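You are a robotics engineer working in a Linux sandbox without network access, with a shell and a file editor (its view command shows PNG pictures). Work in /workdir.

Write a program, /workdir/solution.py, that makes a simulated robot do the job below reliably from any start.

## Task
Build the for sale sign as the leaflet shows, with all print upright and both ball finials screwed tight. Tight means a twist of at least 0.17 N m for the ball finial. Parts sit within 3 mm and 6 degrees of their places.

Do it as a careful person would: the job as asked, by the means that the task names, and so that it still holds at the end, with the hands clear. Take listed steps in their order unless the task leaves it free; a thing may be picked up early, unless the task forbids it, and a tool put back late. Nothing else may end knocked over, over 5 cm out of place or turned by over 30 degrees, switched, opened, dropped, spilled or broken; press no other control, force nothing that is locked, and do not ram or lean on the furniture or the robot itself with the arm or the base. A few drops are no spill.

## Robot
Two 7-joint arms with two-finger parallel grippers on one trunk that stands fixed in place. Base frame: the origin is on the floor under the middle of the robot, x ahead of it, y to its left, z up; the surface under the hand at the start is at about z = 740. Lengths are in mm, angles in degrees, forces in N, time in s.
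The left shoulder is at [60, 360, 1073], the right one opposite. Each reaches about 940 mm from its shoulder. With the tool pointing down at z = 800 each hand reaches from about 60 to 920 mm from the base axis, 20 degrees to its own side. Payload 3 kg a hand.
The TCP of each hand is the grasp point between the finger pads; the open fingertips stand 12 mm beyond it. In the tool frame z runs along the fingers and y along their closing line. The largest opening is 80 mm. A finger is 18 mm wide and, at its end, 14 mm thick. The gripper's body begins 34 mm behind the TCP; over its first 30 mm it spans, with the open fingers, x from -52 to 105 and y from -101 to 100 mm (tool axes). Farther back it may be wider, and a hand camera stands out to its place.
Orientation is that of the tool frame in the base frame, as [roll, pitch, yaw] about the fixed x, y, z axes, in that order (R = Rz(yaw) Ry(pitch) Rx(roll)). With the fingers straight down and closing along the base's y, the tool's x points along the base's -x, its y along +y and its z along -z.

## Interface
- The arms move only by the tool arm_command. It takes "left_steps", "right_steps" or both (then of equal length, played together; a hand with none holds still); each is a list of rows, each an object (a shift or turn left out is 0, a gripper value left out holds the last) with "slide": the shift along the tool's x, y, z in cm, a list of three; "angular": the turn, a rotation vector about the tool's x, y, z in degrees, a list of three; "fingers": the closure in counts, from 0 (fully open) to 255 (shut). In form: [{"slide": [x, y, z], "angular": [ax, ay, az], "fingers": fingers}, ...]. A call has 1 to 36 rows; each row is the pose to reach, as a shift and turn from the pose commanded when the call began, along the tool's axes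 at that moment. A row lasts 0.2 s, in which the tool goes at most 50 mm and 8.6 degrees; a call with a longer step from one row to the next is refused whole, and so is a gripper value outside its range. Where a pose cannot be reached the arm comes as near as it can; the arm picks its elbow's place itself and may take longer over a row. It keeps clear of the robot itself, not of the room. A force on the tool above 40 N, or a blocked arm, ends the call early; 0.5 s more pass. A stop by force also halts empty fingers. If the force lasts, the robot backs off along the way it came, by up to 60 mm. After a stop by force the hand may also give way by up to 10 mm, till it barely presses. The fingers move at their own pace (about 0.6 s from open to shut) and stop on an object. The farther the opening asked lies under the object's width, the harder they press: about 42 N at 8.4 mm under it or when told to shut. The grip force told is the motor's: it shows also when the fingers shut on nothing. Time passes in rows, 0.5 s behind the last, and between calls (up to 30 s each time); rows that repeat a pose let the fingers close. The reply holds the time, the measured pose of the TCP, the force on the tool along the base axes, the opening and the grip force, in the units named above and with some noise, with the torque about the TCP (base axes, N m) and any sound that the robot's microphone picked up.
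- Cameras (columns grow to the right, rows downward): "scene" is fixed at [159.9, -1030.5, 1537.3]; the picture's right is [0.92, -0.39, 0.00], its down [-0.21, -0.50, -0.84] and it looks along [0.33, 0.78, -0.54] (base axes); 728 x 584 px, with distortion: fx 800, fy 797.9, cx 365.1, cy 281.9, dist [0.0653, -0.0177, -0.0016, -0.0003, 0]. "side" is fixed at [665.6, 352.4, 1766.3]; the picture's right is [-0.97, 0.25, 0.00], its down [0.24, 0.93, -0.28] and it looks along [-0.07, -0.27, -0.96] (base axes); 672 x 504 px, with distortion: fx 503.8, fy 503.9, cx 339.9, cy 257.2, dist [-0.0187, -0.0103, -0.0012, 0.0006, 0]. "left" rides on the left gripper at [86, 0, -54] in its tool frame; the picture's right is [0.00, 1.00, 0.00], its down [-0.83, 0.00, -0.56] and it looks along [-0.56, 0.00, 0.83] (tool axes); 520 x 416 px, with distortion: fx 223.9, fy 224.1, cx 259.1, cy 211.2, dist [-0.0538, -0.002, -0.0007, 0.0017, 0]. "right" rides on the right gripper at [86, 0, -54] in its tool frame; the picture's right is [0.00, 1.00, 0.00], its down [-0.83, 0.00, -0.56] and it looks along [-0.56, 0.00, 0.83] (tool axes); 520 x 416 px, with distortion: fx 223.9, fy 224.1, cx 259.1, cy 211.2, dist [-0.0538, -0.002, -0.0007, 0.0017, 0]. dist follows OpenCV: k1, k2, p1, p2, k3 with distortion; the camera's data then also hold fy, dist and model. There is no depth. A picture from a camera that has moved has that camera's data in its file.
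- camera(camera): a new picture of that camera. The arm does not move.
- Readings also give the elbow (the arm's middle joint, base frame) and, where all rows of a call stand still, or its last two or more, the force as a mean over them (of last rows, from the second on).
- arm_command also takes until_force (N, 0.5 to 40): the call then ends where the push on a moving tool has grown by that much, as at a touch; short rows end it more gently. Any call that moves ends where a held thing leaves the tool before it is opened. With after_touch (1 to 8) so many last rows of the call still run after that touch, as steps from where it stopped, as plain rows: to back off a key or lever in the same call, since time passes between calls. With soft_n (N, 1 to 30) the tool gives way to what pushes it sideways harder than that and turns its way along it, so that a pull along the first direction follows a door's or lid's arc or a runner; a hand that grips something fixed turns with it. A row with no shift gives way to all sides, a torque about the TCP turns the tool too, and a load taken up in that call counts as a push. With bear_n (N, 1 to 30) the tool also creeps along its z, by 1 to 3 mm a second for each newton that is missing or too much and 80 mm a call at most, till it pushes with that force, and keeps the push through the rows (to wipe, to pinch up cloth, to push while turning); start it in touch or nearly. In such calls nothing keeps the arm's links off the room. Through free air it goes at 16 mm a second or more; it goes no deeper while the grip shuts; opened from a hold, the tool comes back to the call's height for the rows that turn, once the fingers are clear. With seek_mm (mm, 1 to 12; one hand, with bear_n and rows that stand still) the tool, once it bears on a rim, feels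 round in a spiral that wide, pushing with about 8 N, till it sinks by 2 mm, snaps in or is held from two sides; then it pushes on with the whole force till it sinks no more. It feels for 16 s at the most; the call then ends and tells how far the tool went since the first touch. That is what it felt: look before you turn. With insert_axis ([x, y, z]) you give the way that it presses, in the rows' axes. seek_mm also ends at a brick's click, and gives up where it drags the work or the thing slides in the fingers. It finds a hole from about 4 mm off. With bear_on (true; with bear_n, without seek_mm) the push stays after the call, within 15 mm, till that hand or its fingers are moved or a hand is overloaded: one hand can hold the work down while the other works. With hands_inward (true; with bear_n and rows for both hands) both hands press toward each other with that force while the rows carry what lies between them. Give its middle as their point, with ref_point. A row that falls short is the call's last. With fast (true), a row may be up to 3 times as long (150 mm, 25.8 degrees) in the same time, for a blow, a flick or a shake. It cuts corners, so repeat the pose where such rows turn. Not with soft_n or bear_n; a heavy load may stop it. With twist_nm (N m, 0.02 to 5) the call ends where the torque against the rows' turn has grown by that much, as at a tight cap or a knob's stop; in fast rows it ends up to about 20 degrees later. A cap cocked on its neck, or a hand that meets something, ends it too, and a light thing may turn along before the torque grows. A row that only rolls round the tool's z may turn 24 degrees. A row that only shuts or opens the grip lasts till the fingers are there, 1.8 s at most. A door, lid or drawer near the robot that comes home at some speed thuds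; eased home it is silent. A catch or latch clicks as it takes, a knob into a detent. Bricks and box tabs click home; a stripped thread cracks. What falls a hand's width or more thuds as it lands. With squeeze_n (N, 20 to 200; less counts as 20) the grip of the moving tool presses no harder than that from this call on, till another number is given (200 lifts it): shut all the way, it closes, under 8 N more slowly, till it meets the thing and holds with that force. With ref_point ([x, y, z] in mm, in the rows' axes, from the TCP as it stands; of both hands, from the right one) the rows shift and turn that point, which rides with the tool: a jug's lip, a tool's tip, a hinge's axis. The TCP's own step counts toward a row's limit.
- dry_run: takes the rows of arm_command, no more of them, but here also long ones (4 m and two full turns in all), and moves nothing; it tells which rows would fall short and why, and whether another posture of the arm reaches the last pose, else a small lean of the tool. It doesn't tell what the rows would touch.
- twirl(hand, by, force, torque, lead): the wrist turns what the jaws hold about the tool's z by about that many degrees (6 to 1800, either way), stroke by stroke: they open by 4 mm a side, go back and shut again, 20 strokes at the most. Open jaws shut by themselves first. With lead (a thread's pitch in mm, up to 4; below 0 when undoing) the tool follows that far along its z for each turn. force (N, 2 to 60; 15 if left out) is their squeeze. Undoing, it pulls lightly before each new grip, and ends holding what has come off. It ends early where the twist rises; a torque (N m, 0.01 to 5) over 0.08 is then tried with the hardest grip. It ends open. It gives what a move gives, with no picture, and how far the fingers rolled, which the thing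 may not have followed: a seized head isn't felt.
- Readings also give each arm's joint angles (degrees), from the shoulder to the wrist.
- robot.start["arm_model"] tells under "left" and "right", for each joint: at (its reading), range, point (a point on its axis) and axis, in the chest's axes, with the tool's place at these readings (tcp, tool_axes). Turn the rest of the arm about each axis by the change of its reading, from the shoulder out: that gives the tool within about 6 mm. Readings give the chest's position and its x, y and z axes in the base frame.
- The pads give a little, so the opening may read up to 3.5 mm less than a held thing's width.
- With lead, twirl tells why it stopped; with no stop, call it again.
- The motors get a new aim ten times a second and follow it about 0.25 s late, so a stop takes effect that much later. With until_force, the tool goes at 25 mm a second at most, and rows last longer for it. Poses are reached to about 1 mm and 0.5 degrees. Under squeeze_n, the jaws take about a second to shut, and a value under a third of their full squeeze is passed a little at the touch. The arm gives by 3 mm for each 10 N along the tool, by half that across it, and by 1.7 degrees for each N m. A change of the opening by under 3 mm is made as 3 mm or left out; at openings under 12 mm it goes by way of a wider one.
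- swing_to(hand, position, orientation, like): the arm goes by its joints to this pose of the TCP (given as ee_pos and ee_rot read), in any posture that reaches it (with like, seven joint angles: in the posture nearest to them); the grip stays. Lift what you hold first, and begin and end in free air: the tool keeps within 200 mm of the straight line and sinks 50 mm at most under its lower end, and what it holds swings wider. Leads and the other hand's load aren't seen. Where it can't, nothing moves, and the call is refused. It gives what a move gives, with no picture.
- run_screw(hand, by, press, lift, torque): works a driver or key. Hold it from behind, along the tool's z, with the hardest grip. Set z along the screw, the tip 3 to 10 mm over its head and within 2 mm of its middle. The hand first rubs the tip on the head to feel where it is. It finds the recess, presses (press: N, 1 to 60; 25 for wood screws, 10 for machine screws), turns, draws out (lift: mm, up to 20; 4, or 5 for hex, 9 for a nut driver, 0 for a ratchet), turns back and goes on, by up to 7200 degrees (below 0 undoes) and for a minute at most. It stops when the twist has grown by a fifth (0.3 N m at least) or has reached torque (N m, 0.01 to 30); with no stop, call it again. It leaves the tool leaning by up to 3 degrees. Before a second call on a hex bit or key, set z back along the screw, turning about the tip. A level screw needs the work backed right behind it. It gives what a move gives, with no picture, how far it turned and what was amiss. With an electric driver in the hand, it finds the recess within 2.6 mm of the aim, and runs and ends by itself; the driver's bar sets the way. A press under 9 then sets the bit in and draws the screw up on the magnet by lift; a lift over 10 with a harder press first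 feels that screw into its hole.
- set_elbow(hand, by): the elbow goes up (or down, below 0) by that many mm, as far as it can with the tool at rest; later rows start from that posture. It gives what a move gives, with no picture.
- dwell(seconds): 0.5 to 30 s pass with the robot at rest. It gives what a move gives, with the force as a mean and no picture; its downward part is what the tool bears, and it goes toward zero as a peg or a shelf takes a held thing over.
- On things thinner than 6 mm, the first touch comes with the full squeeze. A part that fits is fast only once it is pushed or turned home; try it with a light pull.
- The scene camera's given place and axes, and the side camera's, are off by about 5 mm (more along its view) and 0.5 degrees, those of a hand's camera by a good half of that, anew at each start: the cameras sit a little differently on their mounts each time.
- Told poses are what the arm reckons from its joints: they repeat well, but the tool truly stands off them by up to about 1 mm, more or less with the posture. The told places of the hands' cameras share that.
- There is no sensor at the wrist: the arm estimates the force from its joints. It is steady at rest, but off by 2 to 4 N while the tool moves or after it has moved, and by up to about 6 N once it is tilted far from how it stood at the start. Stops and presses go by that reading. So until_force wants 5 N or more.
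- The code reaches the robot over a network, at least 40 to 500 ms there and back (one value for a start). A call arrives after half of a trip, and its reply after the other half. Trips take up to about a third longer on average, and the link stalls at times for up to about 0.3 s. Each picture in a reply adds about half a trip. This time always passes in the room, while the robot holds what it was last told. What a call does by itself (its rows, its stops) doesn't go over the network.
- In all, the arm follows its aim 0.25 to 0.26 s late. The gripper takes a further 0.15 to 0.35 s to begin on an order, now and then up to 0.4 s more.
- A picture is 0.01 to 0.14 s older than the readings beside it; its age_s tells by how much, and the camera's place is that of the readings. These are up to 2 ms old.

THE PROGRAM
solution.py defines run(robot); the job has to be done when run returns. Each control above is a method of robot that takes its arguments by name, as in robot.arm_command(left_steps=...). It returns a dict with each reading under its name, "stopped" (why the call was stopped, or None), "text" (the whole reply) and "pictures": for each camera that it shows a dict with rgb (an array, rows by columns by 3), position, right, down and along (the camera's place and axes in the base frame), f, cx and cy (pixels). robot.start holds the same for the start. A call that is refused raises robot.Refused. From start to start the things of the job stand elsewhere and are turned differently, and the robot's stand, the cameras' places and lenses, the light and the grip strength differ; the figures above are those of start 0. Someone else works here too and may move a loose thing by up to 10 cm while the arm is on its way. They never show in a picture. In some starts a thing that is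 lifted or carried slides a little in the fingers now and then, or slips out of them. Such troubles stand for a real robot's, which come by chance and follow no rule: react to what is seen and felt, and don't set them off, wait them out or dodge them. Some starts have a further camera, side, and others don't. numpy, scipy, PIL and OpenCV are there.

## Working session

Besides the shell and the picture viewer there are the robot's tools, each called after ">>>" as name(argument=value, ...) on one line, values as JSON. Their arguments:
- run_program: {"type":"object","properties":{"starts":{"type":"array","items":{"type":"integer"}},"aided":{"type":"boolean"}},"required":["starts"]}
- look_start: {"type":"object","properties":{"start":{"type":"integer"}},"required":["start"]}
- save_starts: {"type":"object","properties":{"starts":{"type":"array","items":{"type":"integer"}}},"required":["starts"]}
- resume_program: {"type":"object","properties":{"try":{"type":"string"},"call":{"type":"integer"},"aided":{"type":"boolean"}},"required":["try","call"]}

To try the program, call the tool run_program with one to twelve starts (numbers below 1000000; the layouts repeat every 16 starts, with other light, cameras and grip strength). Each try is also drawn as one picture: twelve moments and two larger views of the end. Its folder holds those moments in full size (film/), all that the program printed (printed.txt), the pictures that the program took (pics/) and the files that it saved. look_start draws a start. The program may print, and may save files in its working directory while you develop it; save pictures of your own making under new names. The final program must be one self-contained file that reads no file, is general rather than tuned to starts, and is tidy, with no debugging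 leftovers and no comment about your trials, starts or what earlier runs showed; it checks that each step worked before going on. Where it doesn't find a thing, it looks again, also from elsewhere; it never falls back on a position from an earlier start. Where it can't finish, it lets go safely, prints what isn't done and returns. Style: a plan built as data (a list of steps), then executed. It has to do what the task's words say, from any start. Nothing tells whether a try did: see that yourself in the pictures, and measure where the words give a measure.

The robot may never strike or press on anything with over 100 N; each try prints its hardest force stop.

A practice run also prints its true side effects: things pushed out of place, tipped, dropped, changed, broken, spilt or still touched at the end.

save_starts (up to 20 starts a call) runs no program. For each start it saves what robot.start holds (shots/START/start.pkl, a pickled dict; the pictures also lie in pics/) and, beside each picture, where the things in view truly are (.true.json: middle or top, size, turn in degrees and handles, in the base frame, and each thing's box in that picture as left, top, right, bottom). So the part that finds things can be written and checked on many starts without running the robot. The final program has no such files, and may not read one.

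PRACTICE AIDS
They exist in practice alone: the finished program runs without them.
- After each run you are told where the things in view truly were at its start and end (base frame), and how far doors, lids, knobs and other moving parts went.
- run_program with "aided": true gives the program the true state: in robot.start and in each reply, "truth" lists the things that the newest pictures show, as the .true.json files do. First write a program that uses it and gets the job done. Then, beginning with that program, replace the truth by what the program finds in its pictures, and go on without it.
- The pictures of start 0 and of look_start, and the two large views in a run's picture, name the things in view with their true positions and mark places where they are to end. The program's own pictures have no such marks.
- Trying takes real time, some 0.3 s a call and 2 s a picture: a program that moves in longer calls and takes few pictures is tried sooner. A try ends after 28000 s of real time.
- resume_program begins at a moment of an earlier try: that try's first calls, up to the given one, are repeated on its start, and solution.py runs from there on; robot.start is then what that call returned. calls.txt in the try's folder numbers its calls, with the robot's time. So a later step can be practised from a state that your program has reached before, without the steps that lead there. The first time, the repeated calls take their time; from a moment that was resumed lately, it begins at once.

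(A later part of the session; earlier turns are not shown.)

```bash
cd /workdir && wc -l src/*.py && grep -n "def \|^class " src/h_builder.py src/f_scene.py src/f_finding.py src/d_planner.py
```

```text
   110 src/a_head.py
    82 src/b_kin.py
   260 src/c_parts.py
   720 src/d_planner.py
   133 src/e_views.py
   374 src/f_finding.py
   280 src/f_scene.py
   135 src/g_arm.py
   735 src/h_builder.py
  2829 total
src/h_builder.py:14:def points_of(kind, at):
src/h_builder.py:18:class Crew:
src/h_builder.py:21:    def __init__(self, robot):
src/h_builder.py:29:    def holding(self):
src/h_builder.py:36:    def lose(self, part):
src/h_builder.py:42:    def widest(self, part, tool, openings):
src/h_builder.py:47:    def let_go(self):
src/h_builder.py:55:    def rise(self, arm):
src/h_builder.py:74:    def park(self, arm):
src/h_builder.py:82:    def use(self, side):
src/h_builder.py:89:    def travel(self, arm, reach):
src/h_builder.py:97:    def look(self, arm):
src/h_builder.py:106:    def free_sides(self):
src/h_builder.py:109:    def tour(self, stations):
src/h_builder.py:119:    def visit(self, arm, lookout):
src/h_builder.py:126:    def circle(self, points, distance, *seen, sides=None):
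src/h_builder.py:137:    def close_views(self, part, at):
src/h_builder.py:140:    def survey(self):
src/h_builder.py:158:    def measure(self, part, rough):
src/h_builder.py:174:    def expect(self, part, rough):
src/h_builder.py:181:    def take_stock(self):
src/h_builder.py:204:    def watch(self, later, dip):
src/h_builder.py:223:    def gauge(self, watchers, at_sign=False):
src/h_builder.py:241:    def confirm(self, part, place, views):
src/h_builder.py:264:def nudges(kind):
src/h_builder.py:268:class Builder(Crew):
src/h_builder.py:271:    def __init__(self, robot):
src/h_builder.py:278:    def take(self, part, choice):
src/h_builder.py:314:    def present(self, reach, height):
src/h_builder.py:329:    def set_down(self, reach):
src/h_builder.py:338:    def hand_over(self, reach, choice):
src/h_builder.py:365:    def above(self, place, height):
src/h_builder.py:369:    def headroom(self, place, step):
src/h_builder.py:377:    def enter(self, place, step, watchers):
src/h_builder.py:385:        def depth():
src/h_builder.py:410:    def sink(self, place, spot, step):
src/h_builder.py:427:    def insert(self, reach, step):
src/h_builder.py:451:    def pull(self, choice, shift):
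src/h_builder.py:464:    def fetch(self, part, choice, shift):
src/h_builder.py:469:    def tow(self, part, choice, shift):
src/h_builder.py:475:    def touch_down(self, arm, choice, tool):
src/h_builder.py:482:    def drag(self, part, choice, slide):
src/h_builder.py:494:    def tip_up(self, board, wall, choice):
src/h_builder.py:513:    def coax(self, part):
src/h_builder.py:527:    def clear(self, part):
src/h_builder.py:546:    def haul(self):
src/h_builder.py:579:    def review(self):
src/h_builder.py:588:    def make_room(self, step):
src/h_builder.py:603:    def put_away(self):
src/h_builder.py:611:    def fit(self, step):
src/h_builder.py:634:    def screw(self, step):
src/h_builder.py:656:    def inspect(self):
src/h_builder.py:667:    def advance(self, step):
src/h_builder.py:675:    def recover(self):
src/h_builder.py:688:    def build(self):
src/h_builder.py:715:    def finish(self):
src/h_builder.py:726:def run(robot):
src/f_scene.py:7:def misfit(kind, at, seat):
src/f_scene.py:12:def rolled(kind, at):
src/f_scene.py:18:def levelled(kind, at):
src/f_scene.py:26:def squared(kind, grip):
src/f_scene.py:33:def preferred(expected, rival):
src/f_scene.py:39:class Scene:
src/f_scene.py:42:    def __init__(self, mounts):
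src/f_scene.py:50:    def named(self, *names):
src/f_scene.py:53:    def known(self, *but):
src/f_scene.py:56:    def boxes(self, *but):
src/f_scene.py:59:    def body(self, thing, at=None):
src/f_scene.py:62:    def match(self, thing, views, play, at=None, pivot=None):
src/f_scene.py:65:    def parts(self):
src/f_scene.py:70:    def group(self, holder):
src/f_scene.py:76:    def find(self, thing, views):
src/f_scene.py:88:    def find_kept(self, thing, views):
src/f_scene.py:98:    def survey(self, views, *names):
src/f_scene.py:105:    def calibrate(self, views):
src/f_scene.py:115:    def note_backdrops(self, views):
src/f_scene.py:120:    def follow(self, holder, views):
src/f_scene.py:133:    def shows(self, thing, views):
src/f_scene.py:137:    def screened(self, part, at):
src/f_scene.py:142:    def covered(self, part):
src/f_scene.py:148:    def seats(self, part):
src/f_scene.py:153:    def anchor(self, view, focus):
src/f_scene.py:165:    def align(self, views, focus):
src/f_scene.py:173:    def sighted(self, part, views, tool):
src/f_scene.py:186:    def in_hand(self, part, views, tool, width):
src/f_scene.py:188:        def fitted(angle, span):
src/f_scene.py:202:    def closely(self, part, views, at):
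src/f_scene.py:207:    def seated(self, part, views, seat):
src/f_scene.py:216:    def proofread(self, part, views, at):
src/f_scene.py:223:    def righted(self, part, views, at):
src/f_scene.py:229:    def clues(self, part, views):
src/f_scene.py:232:    def traces(self, part, views, last):
src/f_scene.py:243:    def merit(self, part, match):
src/f_scene.py:252:    def identify(self, part, views, rough, last):
src/f_scene.py:272:    def settled(self, part, views, at):
src/f_finding.py:8:def twisted(twist, pivot):
src/f_finding.py:17:class Outline:
src/f_finding.py:20:    def __init__(self, view, kind, at, blinds, focus=None):
src/f_finding.py:54:    def across(self, image, offsets):
src/f_finding.py:57:    def contrast(self, offsets):
src/f_finding.py:66:    def edges(self, reach):
src/f_finding.py:79:    def shifts(self, motions):
src/f_finding.py:85:class Match:
src/f_finding.py:92:    def __init__(self, bodies, views, play, pivot=None, focus=None):
src/f_finding.py:99:    def outlines(self):
src/f_finding.py:104:    def shifts(self, outline):
src/f_finding.py:107:    def move(self, amounts):
src/f_finding.py:112:    def slide(self, span=1.0, axes=(0, 1, 5)):
src/f_finding.py:124:    def alone(self, outline):
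src/f_finding.py:129:    def snap(self, mounts=None):
src/f_finding.py:158:    def score(self):
src/f_finding.py:173:def floor_plan(views, colour, height, known, area=WORK_AREA):
src/f_finding.py:187:def search(kind, rest, views, known):
src/f_finding.py:217:def clutter_in(views, known):
src/f_finding.py:239:def backdrop(views, colour, known):
src/f_finding.py:245:def filled(mask):
src/f_finding.py:253:class Clues:
src/f_finding.py:256:    def __init__(self, view, kind, known, backdrop):
src/f_finding.py:257:        def enlarged(values):
src/f_finding.py:277:    def at(self, points):
src/f_finding.py:283:    def weight(self, points):
src/f_finding.py:287:def likely_spots(clues, kind, supports, count=4):
src/f_finding.py:305:def skin(kind):
src/f_finding.py:317:def swarm(clues, kind, spot, guesses=()):
src/f_finding.py:322:    def merits(rots, places):
src/f_finding.py:353:def print_agreement(kind, at, views, blinds):
src/d_planner.py:24:def some(grips, index):
src/d_planner.py:28:def grips_in(choices):
src/d_planner.py:32:def grip_spots(low, high, size):
src/d_planner.py:43:def grips_of(kind):
src/d_planner.py:70:def shortlist(groups, cost, each):
src/d_planner.py:77:def cheapest(ways):
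src/d_planner.py:81:def unlike(choices, count):
src/d_planner.py:90:def site_at(kind, at, slide=0.0):
src/d_planner.py:94:def just(at):
src/d_planner.py:99:def site_of(part):
src/d_planner.py:109:def askew(part):
src/d_planner.py:118:def lies_round(part):
src/d_planner.py:122:def presses(part):
src/d_planner.py:139:def slid(part, shift, angle=0.0):
src/d_planner.py:144:def too_wide(kind):
src/d_planner.py:149:def sides_of(base):
src/d_planner.py:156:def tipping(board, wall):
src/d_planner.py:165:def other_side(side):
src/d_planner.py:169:def room_between(giver, takers):
src/d_planner.py:181:def crowding(gaps):
src/d_planner.py:185:class Planner:
src/d_planner.py:188:    def __init__(self, chains, things, clutter=NO_BOXES, shunned=()):
src/d_planner.py:193:    def obstacles(self, *but):
src/d_planner.py:198:    def distaste(self, tools):
src/d_planner.py:203:    def sign(self):
src/d_planner.py:206:    def sky(self):
src/d_planner.py:211:    def seat(self, step):
src/d_planner.py:214:    def spare(self, name):
src/d_planner.py:219:    def hand_room(self, part, grips, site, least=0.4):
src/d_planner.py:236:    def stretch(self, side, tools):
src/d_planner.py:240:    def perches(self, side, hovers):
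src/d_planner.py:249:    def arm_room(self, side, tools, ways, obstacles):
src/d_planner.py:262:    def from_above(self, side, tools, hovers, obstacles):
src/d_planner.py:268:    def reaches(self, side, part, grips, site, cost, tools):
src/d_planner.py:284:    def choices(self, part, sites, grips=None, varied=False):
src/d_planner.py:300:    def with_grips(self, part, choices, site, least=0.4):
src/d_planner.py:309:    def ease(self, part):
src/d_planner.py:315:    def supposing(self, thing, at):
src/d_planner.py:324:    def pulls(self, part, choices):
src/d_planner.py:332:    def fetch(self, part):
src/d_planner.py:337:    def tow(self, part):
src/d_planner.py:354:    def tip_up(self, board, wall):
src/d_planner.py:361:    def wall_by(self, board):
src/d_planner.py:371:    def berths(self, board):
src/d_planner.py:383:    def clearings(self, part):
src/d_planner.py:388:        def slide(shift):
src/d_planner.py:401:    def drag(self, part):
src/d_planner.py:421:    def open_sites(self, part, rests, keep_free=NO_BOXES):
src/d_planner.py:436:    def relays(self, part, starts, later, goal, keep_free=NO_BOXES, detour=np.inf):
src/d_planner.py:450:    def meeting(self, part, giver, taker):
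src/d_planner.py:476:    def handovers(self, part, starts, goal):
src/d_planner.py:502:    def regrips(self, part, starts, goal):
src/d_planner.py:508:    def route(self, part, goal):
src/d_planner.py:516:    def onward(self, part, held, goal):
src/d_planner.py:523:    def put_away(self, part, held):
src/d_planner.py:529:    def upright_reach(self, part, at, height):
src/d_planner.py:543:    def lookouts(self, side, points, distance, dip, blinds, busy=NO_BOXES, facing=None):
src/d_planner.py:576:    def ahead(self, at, count, left=None):
src/d_planner.py:587:    def sweep(self, goal):
src/d_planner.py:590:    def outlook(self, part, at):
src/d_planner.py:596:    def loose(self):
src/d_planner.py:599:    def hemmed_in(self, at):
src/d_planner.py:604:    def hauls(self, goal):
src/d_planner.py:634:class Siting:
src/d_planner.py:637:    def __init__(self, planner):
src/d_planner.py:651:    def worth_trying(self, count):
src/d_planner.py:664:    def worth_taking(self, part):
src/d_planner.py:669:    def taking(self, part, picks, pulls, at):
src/d_planner.py:678:    def seating(self, count, at):
src/d_planner.py:689:    def burden(self, at, limit):
src/d_planner.py:699:    def best(self):
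```

```bash
cd /workdir && sed -n 1,365p src/h_builder.py
```

```text
# ---------------------------------------------------------------- getting about and looking

PARK = (330, 600, TRANSIT)
ASIDE = (470, 360, TRANSIT)
# Poses for looking over the table, for the left arm: x, y, z, yaw and lean.
SURVEY = [(440, 420, 1110, 0, 0), (660, 430, 1110, 0, 0), (660, 170, 1110, 0, 0), (440, 100, 1110, 0, 0),
          (720, 110, 1100, 180, -25), (770, 380, 1100, 180, -25)]
SECOND_SURVEY = [(480, 300, 1080, 0, -30), (540, 20, 1080, 0, -30), (620, 60, 1080, 180, -10), (830, 240, 1090, 180, -35),
                 (620, 440, 1080, 180, -10)]


def points_of(kind, at):
    return carry(at @ kind.boxes[0], np.vstack([CORNERS, CORNERS / 2]))


class Crew:
    """The two arms, with what they hold and what they know. Takes them about and has them look."""

    def __init__(self, robot):
        self.robot, self.arms = robot, {side: Arm(robot, side) for side in ("left", "right")}
        self.scene = Scene({side: inv(arm.at) @ told_pose(robot.start["pictures"][side]) for side, arm in self.arms.items()})
        self.planner = Planner({side: arm.chain for side, arm in self.arms.items()}, self.scene.things)
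        self.tones = {}                 # how the table last looked to each camera
        self.lost = {}                  # the parts that have to be looked for, and where each was last
        self.held = self.hold = None    # the part in a hand, and the Choice with which it is held

    def holding(self):
        """The arm that holds a part; the part's pose is brought up to date."""
        if self.held:
            arm = self.arms[self.hold.side]
            self.held.pose = arm.at @ inv(self.hold.grip)
            return arm

    def lose(self, part):
        self.lost[part], part.pose, part.fitted, part.steps = part.pose, None, False, ()
        part.trust = min(part.trust, TRUSTED / 5)
        if part is self.held:
            self.held = self.hold = None

    def widest(self, part, tool, openings):
        """The first of these openings at which the fingers touch nothing."""
        gaps = clearance(tool @ hand_boxes(np.minimum(openings, 80))[:, :6], self.planner.obstacles(part)[1:])
        return min(80, next((opening for opening, gap in zip(openings, gaps) if gap > 2), openings[-1]))

    def let_go(self):
        arm, part, width = self.holding(), self.held, self.hold.width
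        self.held = self.hold = None
        arm.grip(self.widest(part, arm.at, width + np.array([14, 9, FINGER_ROOM])))
        arm.lift(50, until_force=20)

    # ---- getting about

    def rise(self, arm):
        """Takes a hand straight up out of the work."""
        if arm.aim[2, 3] > TRANSIT - 25:
            return
        other, way = self.arms[other_side(arm.side)], pose(np.linspace(0, TRANSIT - arm.at[2, 3], 6)[:, None, None] * UP) @ arm.boxes()
        if other.at[2, 3] > arm.at[2, 3] and not other.width and clearance(way, other.boxes(), 30.0).min() < 25:
            self.park(other)
        load = self.held.boxes() if arm is self.holding() else NO_BOXES
        height = max(self.planner.sky() - bounds(np.concatenate([arm.hand(), load]))[0][:, 2].min(), 0)
        hover = moved(arm.aim, height * UP)
        if len(load):
            snug = clearance(load[None], self.planner.obstacles(self.held)[1:])[0] < 0
            if not arm.lift(height if snug else min(height, 25), until_force=15):
                part = self.held
                self.let_go()
                self.lose(part)
                raise Trouble(f"the {part.name} is caught")
        arm.follow(line(arm.aim, hover) + line(hover, self.planner.perches(arm.side, hover[None])[0]))

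    def park(self, arm):
        """Takes an arm to its own side, with a part no farther than the table goes; tells whether it got there."""
        home = pose(arm.own(*(ASIDE if arm.width else PARK)), pointing(arm.own(0, 45, 0)[1]))
        if apart(arm.at, home)[0] < 20:
            return True
        self.rise(arm)
        return arm.swing(home) or arm.draw_back() and arm.swing(home)

    def use(self, side):
        """One arm, with the other out of its way."""
        arm, other = self.arms[side], self.arms[other_side(side)]
        if not (self.park(other) or self.park(arm) and self.park(other)):
            raise Hitch("the arms are in each other's way")
        return arm

    def travel(self, arm, reach):
        self.rise(arm)
        if not (arm.swing(reach.perch, reach.joints) or self.park(arm) and arm.swing(reach.perch, reach.joints)):
            self.planner.shunned.append(reach.tool)
            raise Hitch(f"the {arm.side} arm cannot swing to its place")

    # ---- looking

    def look(self, arm):
        self.holding()
        picture = self.robot.camera(camera=arm.side)["pictures"][arm.side]
        blinds = np.concatenate([arm.hand()[:6], [arm.at @ PALM], self.arms[other_side(arm.side)].boxes()])
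        view = View(picture, arm.side, arm.at, self.scene.mounts, blinds, self.scene.boxes(), self.tones.get(arm.side))
        self.tones[arm.side] = view.table_tone
        compare(self, arm, blinds)  #DEV
        return view

    def free_sides(self):
        return [side for side in ("right", "left") if not self.held or side != self.hold.side]

    def tour(self, stations):
        """Views from high over the table."""
        views = []
        for side in self.free_sides():
            arm = self.use(side)
            self.rise(arm)
            arm.grip(80)
            views += [self.look(arm) for x, y, z, yaw, lean in stations if arm.swing(pose(arm.own(x, y, z), pointing(yaw, lean)))]
        return views

    def visit(self, arm, lookout):
        """Takes an open hand to a lookout; tells whether it got there."""
        self.rise(arm)
        if arm.opening < 75:
            arm.grip(80)
        return arm.swing(lookout.perch, lookout.joints) and arm.follow(line(arm.aim, lookout.hover) + line(lookout.hover, lookout.tool, 25))

    def circle(self, points, distance, *seen, sides=None):
        """Views of some points from above and from several sides. The things `seen` are those looked at."""
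        blinds = self.scene.boxes(*seen)
        plans = [(side, list(itertools.islice(self.planner.lookouts(side, points, distance, 55, blinds), 3)))
                 for side in sides or self.free_sides()]
        views = []
        for side, lookouts in sorted(plans, key=lambda plan: sum(lookout.cost - 40 for lookout in plan[1])):
            if len(views) < 3:
                views += [self.look(self.arms[side]) for lookout in lookouts if self.visit(self.use(side), lookout)]
        return views

    def close_views(self, part, at):
        return self.circle(points_of(part.kind, at), 170 + part.kind.size.max() / 3, part)

    def survey(self):
        """Finds all things, and how the cameras sit on the hands."""
        scene = self.scene
        for stations in (SURVEY, SURVEY + SECOND_SURVEY, SURVEY + SECOND_SURVEY):
            for thing in scene.things:
                thing.pose = None
            views, missing = self.tour(stations), ["base"]
            if "base" not in scene.survey(views, "base", "leaflet"):
                for side in self.arms:
                    views += self.circle(points_of(scene.base.kind, scene.base.pose), 380, scene.base, sides=[side])
                missing = scene.survey(views, "rack", "stand", *LOOSE) if scene.calibrate(views) else missing
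            log('SURVEY missing',missing,{k:(m[:3,3].round(1),rotvec(m[:3,:3]).round(2).tolist()) for k,m in scene.mounts.items()})  #DEV
            if not missing:
                self.planner.clutter = clutter_in(views, scene.boxes())
                scene.note_backdrops(views)
                return
        raise Lost("not found: " + ", ".join(missing))

    def measure(self, part, rough):
        """Takes a close look at a part that is about at a pose; tells whether it is there."""
        scene, views = self.scene, self.close_views(part, rough)
        for step, seat in scene.seats(part):
            if misfit(part.kind, rough, seat)[0] < 25:
                if scene.seated(part, [view for view in views if scene.anchor(view, seat @ part.kind.boxes)], seat):
                    part.pose, part.fitted, part.steps = seat, True, (step,)
                    return True
        last = self.lost.get(part, rough)
        part.pose = scene.identify(part, views, rough, last) if views else None
        if part.pose is None:
            return False
        if part.holder and not np.less(misfit(part.kind, part.pose, last), (8, 10)).all():
            part.holder = None
        return True

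    def expect(self, part, rough):
        """Finds a part again that has just been moved to about a pose."""
        if not self.measure(part, rough):
            part.pose = rough
            self.lose(part)
            raise Trouble(f"the {part.name} has not stayed where it was put")

    def take_stock(self):
        """Looks over the table anew, and hunts for the parts that are not where they were."""
        scene, views, unseen = self.scene, [], {}
        for stations in (SURVEY, SECOND_SURVEY, SURVEY):
            views = views[-12:] + self.tour(stations)
            holders = [holder for holder in scene.named("base", "rack", "stand") if len(scene.group(holder)) > 1]
            followed = all([scene.follow(holder, views) for holder in holders])
            for part in scene.parts():
                if part is not self.held and not scene.shows(part, views) and not scene.shows(part, self.close_views(part, part.pose)):
                    unseen[part] = vars(part).copy()
                    self.lose(part)
            for part, last in list(self.lost.items()):
                below = [seat for _, seat in scene.seats(part) if np.linalg.norm((seat - last)[:2, 3]) < 70]
                if any(self.measure(part, rough) for rough in below + scene.traces(part, views, last)):
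                    del self.lost[part]
            for part in [part for part in self.lost if part in unseen and scene.screened(part, self.lost[part])]:
                vars(part).update(unseen[part])
                del self.lost[part]
            if followed and not self.lost:
                return
        if self.lost:
            raise Lost("not found: " + ", ".join(part.name for part in self.lost))

    def watch(self, later, dip):
        """Has the free hand watch the held part, which is going to move to a pose. Returns the arms that see it."""
        arm, part = self.holding(), self.held
        observer = self.arms[other_side(arm.side)]
        there = later @ self.hold.grip
        postures = arm.chain.solve(there[None], arm.joints[None])[0][0], arm.joints
        busy = np.concatenate([link_boxes(arm.chain, joints) for joints in postures]
                              + [between(there, moved(arm.at, 60 * UP), share) @ hand_boxes(60) for share in (0, 0.3, 0.6, 1)])
        points = points_of(part.kind, part.pose @ pose((0, 0, -8), np.diag((1, 1, min(1, 70 / part.kind.size[2])))))
        blinds = np.concatenate([self.scene.boxes(part, *self.scene.named("rod")), arm.boxes()])
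        for distance in 150 + part.kind.size.max() / 2.5, 330:
            lookouts = self.planner.lookouts(observer.side, points, distance, dip + distance // 300 * 15, blinds, busy, arm.at[:3, 1])
            for lookout in itertools.islice(lookouts, 4):
                log('   lookout',round(lookout.cost,1),carry(inv(arm.at),carry(lookout.tool,LENS)))  #DEV
                if self.visit(observer, lookout):
                    return [observer, arm]
        self.park(observer)
        return [arm]

    def gauge(self, watchers, at_sign=False):
        """Measures how the held part sits between the fingers."""
        arm, part, before = self.holding(), self.held, self.hold.grip
        views = [self.look(watcher) for watcher in watchers]
        if at_sign and not self.scene.align(views, part.boxes()):
            self.planner.shunned += [watcher.at for watcher in watchers]
            raise Trouble("the sign is not where it was")
        match = self.scene.in_hand(part, views, arm.at, self.hold.width)
        if match.score() < SEEN:
            self.planner.shunned += [watcher.at for watcher in watchers]
            raise Trouble(f"the {part.name} is not seen between the fingers")
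        d = inv(arm.at) @ match.pose @ self.hold.grip  #DEV
        log('   gauge',d[:3,3],rotvec(d[:3,:3]),'s',round(match.score(),2),round(match.agreement,2),round(match.support,2))  #DEV
        part.pose = self.scene.righted(part, views, match.pose)
        self.hold = self.hold._replace(grip=inv(part.pose) @ arm.at)
        if max(apart(before, self.hold.grip)) > 7:
            raise Hitch(f"the {part.name} does not sit between the fingers as it was taken")

    def confirm(self, part, place, views):
        """Makes sure that a part sits at a place of the sign; if the views leave a doubt, by a close look."""
        scene = self.scene
        part.pose = scene.base.pose @ place
        if scene.seated(part, views, part.pose):
            return True
        views = [view for view in self.close_views(part, part.pose) if scene.anchor(view, part.boxes())]
        return scene.seated(part, views, part.pose)


# ---------------------------------------------------------------- doing the work

SNUG, TIGHT = 0.12, 0.18    # N m
LIGHT_SQUEEZE, FIRM_SQUEEZE = 20, 30    # N
MOST_TROUBLES = 12      # in one step of the plan
MOST_MOVES = 36
BEVEL = 1.6             # how deep a foot can sink into the mouth of a seat without being in
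# Where to try for a hole, off the place at which it is seen: along the part, across it, and its two ends across in opposite ways.
NUDGES = [(0, 0, 0), (0, 0.7, 0), (0, -0.7, 0), (0.7, 0, 0), (-0.7, 0, 0), (0, 0, 0.65), (0, 0, -0.65),
          (0, 1.3, 0), (0, -1.3, 0), (1.4, 0, 0), (-1.4, 0, 0), (0.6, 0.7, 0), (-0.6, -0.7, 0), (0.6, -0.7, 0), (-0.6, 0.7, 0),
          (0, 2, 0), (0, -2, 0), (2.2, 0, 0), (-2.2, 0, 0)]


def nudges(kind):
    return [flat(x, y, 0, 0 if kind.round else min(np.degrees(2 * ends / kind.size[0]), 2)) for x, y, ends in NUDGES]


class Builder(Crew):
    """Carries out the plan, looking before and after each move of a part."""

    def __init__(self, robot):
        super().__init__(robot)
        self.site = None        # where the base still has to go
        self.awkward = []       # parts that are to be set within easy reach as soon as that can be done

    # ---- picking and placing

    def take(self, part, choice):
        """Picks a part up."""
        arm, reach = self.use(choice.side), choice.reach
        log('TAKE',part.name,choice.side,round(choice.cost),'w',choice.width,choice.grip[:3,3],'z',choice.grip[:3,2],'tilt',round(np.degrees(np.arccos(-reach.tool[2,2].clip(-1,1)))))  #DEV
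        self.travel(arm, reach)
        self.planner.shunned.append(reach.tool)
        way = unit(UP - reach.tool[2, 1] * reach.tool[:3, 1])
        above = moved(reach.tool, 60 * way)
        arm.grip(self.widest(part, above, [80, 60, 40, choice.width + 8]))
        views = [self.look(arm)]
        arm.go(max(reach.hover, moved(above, 20 * UP), key=lambda at: at[2, 3]))
        arm.ease_to(above)
        shift = self.scene.sighted(part, views + [self.look(arm)], reach.tool)
        if shift is None:
            self.lose(part)
            raise Trouble(f"the {part.name} is not where it was")
        tool = shift @ reach.tool
        arm.grip(self.widest(part, tool, choice.width + np.array([24, 16, 10, FINGER_ROOM])))
        arm.ease_to(moved(tool, 20 * way))
        skimming = np.ptp(carry(inv(tool) @ part.boxes()[0], CORNERS)[:, 2]) < 9
        arm.go(moved(tool, -3 * skimming * way), 3, until_force=6 if skimming else 8)
        grasped = (arm.at - tool)[:3, 3] @ way < 2.5
        if grasped:
            arm.grip(0)
            grasped = arm.pinches(choice.width)
        if not grasped:
            arm.grip(self.widest(part, tool, choice.width + np.array([16, 10, FINGER_ROOM])))
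            arm.go(moved(arm.aim, 40 * way), until_force=20)
            self.lose(part)
            raise Trouble(f"the fingers have missed the {part.name}")
        self.planner.shunned.pop()
        part.grips.append(choice.grip)
        arm.width, part.holder = choice.width, None
        self.held, self.hold = part, choice._replace(cost=0.0, grip=choice.grip @ pose((inv(tool) @ arm.at)[:3, 3] * (1, 0, 1)))
        self.rise(arm)

    def present(self, reach, height):
        """Brings the held part to a height over its place, with the other hand watching. Returns the arms that see it."""
        arm = self.use(self.hold.side)
        self.travel(arm, reach)
        over = moved(reach.part, height * UP) @ self.hold.grip
        high, later = max(moved(reach.hover, 25 * UP), over, key=lambda at: at[2, 3]), reach.tool @ inv(self.hold.grip)
        arm.go(high)
        if not arm.go(over, until_force=10):
            arm.lift(25)
        watchers = self.watch(later, 30)
        if watchers == [arm]:
            arm.go(moved(high, 30 * UP), until_force=10)
            watchers = self.watch(later, 20)
        return watchers

    def set_down(self, reach):
        """Sets the held part on the table."""
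        part, arm = self.held, self.holding()
        self.gauge(self.present(reach, 25))
        arm.ease_to(moved(reach.part, 10 * UP) @ self.hold.grip)
        arm.lift(-16, 2, until_force=5)
        self.let_go()
        self.expect(part, reach.part)

    def hand_over(self, reach, choice):
        """Gives the held part to the other hand."""
        part, giver, taker = self.held, self.use(self.hold.side), self.arms[choice.side]
        self.travel(giver, reach)
        self.gauge(self.watch(reach.part, 15))
        tool = part.pose @ choice.grip
        if room_between(self.hold, [choice])[0] < 0.5 or apart(tool, choice.reach.tool)[1] > 15:
            return
        back = tool @ pose((0, 0, -STAND_OFF))
        self.travel(taker, choice.reach._replace(perch=back, tool=reach.tool))
        self.planner.shunned.append(reach.tool)
        taker.grip(min(choice.width + 14, 80))
        taker.go(tool @ pose((0, 0, -70)), 20)
        grasped = taker.go(tool, until_force=8)
        if grasped:
            taker.grip(0)
        if not (grasped and taker.pinches(choice.width)):
            taker.grip(min(choice.width + 14, 80))
            taker.go(back, 15)
            raise Trouble(f"the {taker.side} hand has missed the {part.name}")
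        self.planner.shunned.pop()
        width, self.hold, taker.width = self.hold.width, choice._replace(cost=0.0), choice.width
        giver.grip(min(width + 14, 80))
        giver.go(giver.aim @ pose((0, 0, -60)), until_force=14)
        giver.go(giver.aim @ pose((0, 0, 60 - STAND_OFF)), 20)
        taker.follow([taker.aim])

    def above(self, place, height):
```

```bash
cd /workdir && sed -n 365,735p src/h_builder.py
```

```text
    def above(self, place, height):
        """The tool's pose at which the held part is at some height over a place of the sign."""
        return moved(self.scene.base.pose @ place, height * UP) @ self.hold.grip

    def headroom(self, place, step):
        """How far above its place the hand has to let go of the held part."""
        site = Site((self.scene.base.pose @ place)[None], np.zeros(1), step.slide)
        cost, tools = self.planner.hand_room(self.held, grips_in([self.hold]), site, -1.5)
        if np.isinf(cost + self.planner.stretch(self.hold.side, tools)).all():
            raise Hitch(f"the hand cannot take the {step.part} to its seat")
        return (tools[0, 0] - self.above(place, 0))[2, 3]

    def enter(self, place, step, watchers):
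        """Gets the foot of the held part into the mouth of its seat; returns the spot at which it went in, or None.

        A nudge after which the foot sinks deeper into the bevel is kept, and given again.
        """
        arm, part = self.holding(), self.held
        best, deepest, untried = place, -np.inf, nudges(part.kind)

        def depth():
            foot = carry(inv(self.scene.base.pose @ place) @ part.pose, frame(*part.kind.size[:2], 0))
            return step.depth - foot[:, 2].max()
        while untried:
            spot = best @ untried[0]
            self.headroom(place, step)
            arm.land(self.above(spot, step.depth + 2.5))
            arm.lift(-7.5, 1.2, until_force=5)
            self.holding()
            if step.feel and depth() < BEVEL:
                arm.seek()
            self.gauge(watchers, True)
            log('   poke',(inv(place)@spot)[:2,3],round(yaw_of(inv(place)@spot),1),'foot',(inv(self.scene.base.pose@place)@part.pose)[:3,3]-(0,0,step.depth),round(-depth(),1))  #DEV
            if depth() > BEVEL:
                return spot
            if depth() > deepest + 0.35:
                best, deepest = spot, depth()
            else:
                del untried[0]
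            poked = arm.at
            caught = not arm.lift(7, 2, until_force=12)
            if caught:
                return spot if arm.go(poked, 2) else None
        return None

    def sink(self, place, spot, step):
        """Lowers the held part from the spot at which it went in, as far as the hand can follow; tells whether that worked."""
        arm, height = self.holding(), self.headroom(place, step)
        end = self.above(place, height)[2, 3]
        for nudge in nudges(self.held.kind)[:8 if step.feel else 12]:
            if arm.at[2, 3] < end + 12 or arm.lift(end + 8 - arm.at[2, 3], until_force=7):
                arm.lift(end - arm.at[2, 3] - 3 * (height < 0.1), 2, until_force=6)
            left = arm.at[2, 3] - end
            log('   sink','left',round(left,1),'height',round(height,1))  #DEV
            if left < 2.2:
                return True
            if step.feel:
                arm.seek()
            else:
                arm.go(self.above(spot @ nudge, height + left + 1.5), 1.5, until_force=10)
        return False

    def insert(self, reach, step):
        """Puts the held part into its seat and lets go of it."""
        part, arm, place = self.held, self.holding(), inv(self.scene.base.pose) @ reach.part
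        watchers = self.present(reach, step.depth + 14)
        self.gauge(watchers, True)
        self.headroom(place, step)
        arm.ease_to(self.above(place, step.depth + 7))
        self.gauge(watchers, True)
        spot = self.enter(place, step, watchers)
        if spot is None or not self.sink(place, spot, step):
            self.planner.shunned.append(reach.tool)
            raise Trouble(f"the {part.name} does not go in")
        self.let_go()
        part.pose = self.scene.base.pose @ place
        views = [self.look(watcher) for watcher in watchers]
        self.scene.align(views, part.boxes())
        self.park(watchers[0])
        if not self.confirm(part, place, views):
            self.lose(part)
            raise Trouble(f"the {part.name} does not sit in its seat")
        part.fitted, part.steps = True, (step,)

    # ---- getting at parts that cannot be picked as they lie

    def pull(self, choice, shift):
        """Pinches what lies between the widely opened fingers, slides it and lets go."""
        arm, reach, opening = self.use(choice.side), choice.reach, choice.width + FINGER_ROOM
        log('PULL',shift)  #DEV
        self.travel(arm, reach)
        arm.go(reach.hover, opening=opening)
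        arm.ease_to(moved(reach.tool, 20 * UP))
        if arm.go(reach.tool, 3, until_force=8):
            arm.grip(0)
            arm.go(moved(reach.tool, shift), 6, until_force=12)
            arm.grip(opening)
        arm.lift(30, 10)

    def fetch(self, part, choice, shift):
        """Slides a lying round part nearer."""
        self.pull(choice, shift)
        self.expect(part, moved(part.pose, shift))

    def tow(self, part, choice, shift):
        """Slides the rack or the stand nearer in which a part is kept."""
        self.pull(choice, shift)
        shift_along(self.scene.things, part.holder, moved(part.holder.pose, shift))
        self.take_stock()

    def touch_down(self, arm, choice, tool):
        """Brings the fingertips down till they touch what lies under a pose; tells whether they do so about there."""
        self.planner.shunned.append(choice.reach.tool)
        arm.go(choice.reach.hover, opening=choice.width + FINGER_ROOM)
        arm.ease_to(moved(tool, 12 * UP))
        return not arm.lift(-20, 1.5, until_force=5.5) and arm.at[2, 3] < tool[2, 3] + 7

    def drag(self, part, choice, slide):
        """Slides a lying part by bearing on it with the fingertips."""
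        arm, start = self.use(choice.side), choice.reach.tool
        motion = slid(part, slide.shift * (1, 1, 0), slide.angle) @ inv(part.pose)
        log('DRAG',part.name,choice.side,round(choice.cost),part.middle(),slide.shift,round(slide.angle),'tilt',round(np.degrees(np.arccos(-start[2,2].clip(-1,1)))))  #DEV
        self.travel(arm, choice.reach)
        if self.touch_down(arm, choice, start):
            arm.follow([arm.aim] * 2 + line(arm.aim, motion @ arm.aim, 3), bear_n=8, insert_axis=(-arm.aim[2, :3]).tolist())
        short = (motion @ start - arm.at)[:3, 3] * (1, 1, 0)
        arm.lift(30, 10)
        self.expect(part, slid(part, slide.shift - short, slide.angle))

    def tip_up(self, board, wall, choice):
        """Stands a flat board up against a side of the base."""
        arm, base = self.use(choice.side), self.scene.base
        log('TIP',choice.side,round(choice.cost))  #DEV
        self.travel(arm, choice.reach)
        arm.go(choice.reach.hover, opening=80)
        wall, rot = inv(base.pose) @ wall, choice.reach.tool[:3, :3]
        if not self.scene.align([self.look(arm)], board.boxes()):
            raise Trouble("the base is not where it was")
        wall = base.pose @ wall
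        path = pose(tipping(board, wall)[:, :3, 3], rot)
        if self.touch_down(arm, choice, path[0]):
            path[:, 2, 3] += arm.at[2, 3] + 0.6 - path[0, 2, 3]
            arm.follow(line(arm.aim, path[1], 4) + list(path[2:]))
        arm.lift(8, 2)
        arm.lift(30, 10)
        upright = spun(90 * wall[:3, 1]) @ board.pose[:3, :3]
        self.expect(board, board.kind.resting(upright, *(path[-1, :2, 3] + 14 * wall[:2, 0])))

    def coax(self, part):
        """Does one thing toward getting a part where it can be picked, if anything can be done; tells whether it did."""
        planner = self.planner
        means = [(planner.fetch, self.fetch), (planner.wall_by, self.tip_up), (planner.drag, self.drag)]
        if part.holder:
            means = [(planner.tow, self.tow)] if planner.ease(part) > AWKWARD else []
        for plan, act in means:
            if way := plan(part):
                act(part, *way)
                return True
        return False

    # ---- making room

    def clear(self, part):
        """Brings an awkward part nearer or to the open table, if it can be got at now; tells whether it did."""
        planner = self.planner
        at, keep_free = (planner.base.pose, NO_BOXES) if self.site is None else (self.site, planner.sweep(self.site))
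        bearable = AWKWARD if self.site is None and planner.spare("post") else 3 * AWKWARD
        starts = [start for start in planner.choices(part, [site_of(part)]) if start.reach.cost < bearable]
        ways = list(planner.relays(part, starts, *planner.outlook(part, at), keep_free, 2 * REGRIP_COST)) if starts else []
        if ways:
            start, move = min(ways, key=lambda way: way[0].cost + way[1].cost)
            self.take(part, start)
            self.set_down(move.reach)
            self.awkward.remove(part)
            return True
        pull = planner.fetch(part)
        if pull and pull[0].cost < 30:
            self.fetch(part, *pull)
            return True
        return self.site is None and not planner.spare("post") and planner.ease(part) == np.inf and self.coax(part)

    def haul(self):
        """Slides the base to its site by the two rods."""
        base, arms, hauls = self.scene.base, list(self.arms.values()), self.planner.hauls(self.site)
        if not hauls:
            self.site = None
            return
        log('HAUL')  #DEV
        for arm in arms:
            self.park(arm)
        for arm in arms:
            self.travel(arm, hauls[arm.side])
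        grips = [inv(base.pose) @ hauls[arm.side].tool for arm in arms]
        if not self.scene.align([self.look(arm) for arm in arms], base.boxes()):
            raise Trouble("the base is not where it was")
        start, shares = base.pose, np.linspace(0, 1, 37)[1:]
        together(arms, [[between(arm.aim, hauls[arm.side].hover, share) for share in shares[3::4]] for arm in arms], 40)
        if together(arms, [[between(arm.aim, start @ grip, share) for share in shares[2::3]] for arm, grip in zip(arms, grips)]):
            for arm in arms:
                arm.grip(0)
        for stage in shares.reshape(-1, 4):
            if not all(arm.pinches(8) for arm in arms):
                break
            together(arms, [[between(start, self.site, share) @ grip for share in stage] for grip in grips])
            at = between(*(arm.at @ inv(grip) for arm, grip in zip(arms, grips)), 0.5)
            shift_along(self.scene.things, base, flat(*at[:2, 3], TABLE, yaw_of(at)))
        for arm in arms:
            arm.grip(40)
        together(arms, [[moved(arm.aim, 150 * share * UP) for share in shares[3::4]] for arm in arms])
        if not self.scene.follow(base, self.circle(points_of(base.kind, base.pose), 380, *self.planner.sign())):
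            raise Trouble("the base is not where it was slid")
        if np.less(apart(base.pose, self.site), (10, 4)).all():
            self.site = None

    def review(self):
        """Notes which loose parts lie in the base's way or will be hemmed in."""
        planner = self.planner
        self.awkward = planner.hemmed_in(planner.base.pose if self.site is None else self.site)
        if self.site is not None:
            self.awkward += [part for part in planner.loose() if part not in self.awkward
                             and clearance(part.boxes()[None], planner.sweep(self.site), 20.0)[0] < 15]
        log('AWKWARD',[p.name for p in self.awkward])  #DEV

    def make_room(self, step):
        """Does one thing that makes room for the steps to come, if any is due; tells whether it did."""
        if self.held:
            if self.held.name == step.part and self.site is None:
                return False
            self.put_away()
            return True
        self.awkward = [part for part in self.awkward if not part.fitted and (part.name != step.part or self.site is not None)]
        if any(self.clear(part) for part in list(self.awkward)):
            return True
        if self.site is not None:
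            self.haul()
            return True
        return False

    def put_away(self):
        move = self.planner.put_away(self.held, self.hold)
        if not move:
            raise Lost(f"there is no place for the {self.held.name}")
        self.set_down(move.reach)

    # ---- the steps of the plan

    def fit(self, step):
        """Takes a part one stage nearer to its seat."""
        planner, seat = self.planner, self.planner.seat(step)
        if not self.held:
            routes = [(part, choice) for part in planner.spare(step.part) if (choice := planner.route(part, seat))]
            if routes:
                return self.take(*min(routes, key=lambda route: route[1].cost))
            if any(self.coax(part) for part in planner.spare(step.part)):
                return
            self.lose(planner.spare(step.part)[0])
            raise Trouble(f"no arm has a way to bring the {step.part}")
        self.holding()
        move = planner.onward(self.held, self.hold, seat)
        log('MOVE',move and (move.goal,round(move.cost),round(np.degrees(np.arccos(-move.reach.tool[2,2].clip(-1,1)))),move.taker and (move.taker.grip[:3,3],move.taker.grip[:3,2],move.taker.width)))  #DEV
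        if not move:
            self.put_away()
        elif move.goal == "seat":
            self.insert(move.reach, step)
        elif move.goal == "hand":
            self.hand_over(move.reach, move.taker)
        else:
            self.set_down(move.reach)

    def screw(self, step):
        """Turns a finial down its rod till it is tight."""
        part = next(thing for thing in self.scene.things if PLAN[PLAN.index(step) - 1] in thing.steps)
        side, reach = self.planner.upright_reach(part, part.pose, 14)
        arm, set_on = self.use(side), part.pose
        self.travel(arm, reach)
        arm.go(reach.hover, opening=45)
        arm.ease_to(reach.tool)
        snug = any(arm.twirl(1800, SNUG, LIGHT_SQUEEZE) for _ in range(6) if arm.at[2, 3] > reach.tool[2, 3] - 14)
        log('   screwed',snug,(arm.at-reach.tool)[:3,3])  #DEV
        if snug:
            if not any(arm.twirl(120, TIGHT, FIRM_SQUEEZE) for _ in range(5)):
                print(f"The fingers slip on the {part.name} before its twist is felt to reach {TIGHT} N m.")
            for _ in range(2):
                arm.wring(pose(arm.at[:3, 3], reach.tool[:3, :3]), FIRM_SQUEEZE)
        arm.grip(45)
        arm.lift(45, 10)
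        if not (snug and self.confirm(part, pose(step.seat), [])):
            part.pose = set_on
            raise Trouble(f"the {part.name} does not go down its rod")
        part.steps += (step,)

    def inspect(self):
        """Looks the finished sign over; a part that has not stayed in its seat is to be fitted anew."""
        base = self.scene.base
        views = self.circle(carry(base.pose, frame(300, 100, 60)), 330, *self.planner.sign())
        views = [view for view in views if self.scene.anchor(view, base.boxes())]
        for part in self.scene.parts():
            if not self.confirm(part, inv(base.pose) @ part.pose, views):
                self.lose(part)
        if self.lost:
            raise Trouble("a part has not stayed in its seat")

    def advance(self, step):
        if step is None:
            self.inspect()
        elif isinstance(step, Screw):
            self.screw(step)
        elif not self.make_room(step):
            self.fit(step)

    def recover(self):
        """Gets the hands out of the work after a surprise, and learns anew how things stand."""
        for _ in range(3):
            with contextlib.suppress(Trouble):
                arm = self.holding()
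                if arm and not arm.width:
                    self.lose(self.held)
                for arm in sorted(self.arms.values(), key=lambda arm: bool(arm.width)):
                    self.park(arm)
                self.take_stock()
                return self.review()
        raise Lost("the table cannot be looked over")

    def build(self):
        """Works through the plan, and last of all looks the sign over."""
        self.survey()
        site = Siting(self.planner).best()
        self.site = None if site is self.scene.base.pose else site
        log('SITE',(site-self.scene.base.pose)[:2,3],wrapped(yaw_of(site)-yaw_of(self.scene.base.pose)))  #DEV
        self.review()
        moves, troubles, reason = Counter(), Counter(), "a step makes no headway"
        while True:
            step = next(iter(pending(self.scene.things)), None)
            moves[step] += 1
            try:
                self.advance(step)
                if step is None:
                    return
            except Hitch as hitch:
                log('HITCH',hitch)  #DEV
                reason = hitch
            except Trouble as trouble:
                log('TROUBLE',trouble)  #DEV
                print(f"Setback: {trouble}.")
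                reason = trouble
                troubles[step] += 1
                self.recover()
            if troubles[step] > MOST_TROUBLES or moves[step] > MOST_MOVES:
                raise Lost(str(reason))

    def finish(self):
        """Lays down what is still held and takes the hands away."""
        for _ in range(4):
            with contextlib.suppress(Trouble, Lost):
                if self.held and self.holding().width:
                    self.put_away()
        for arm in self.arms.values():
            with contextlib.suppress(Trouble):
                self.park(arm)


def run(robot):
    robot = Spy(robot)  #DEV
    builder = Builder(robot)
    robot.builder = builder  #DEV
    try:
        builder.build()
    except (Trouble, Lost) as reason:
        left = [f"{type(step).__name__.lower()} {step.part}" for step in pending(builder.scene.things)]
        print(f"Stopped: {reason}. Not done: {', '.join(left) or 'the last check'}.")
    builder.finish()
```

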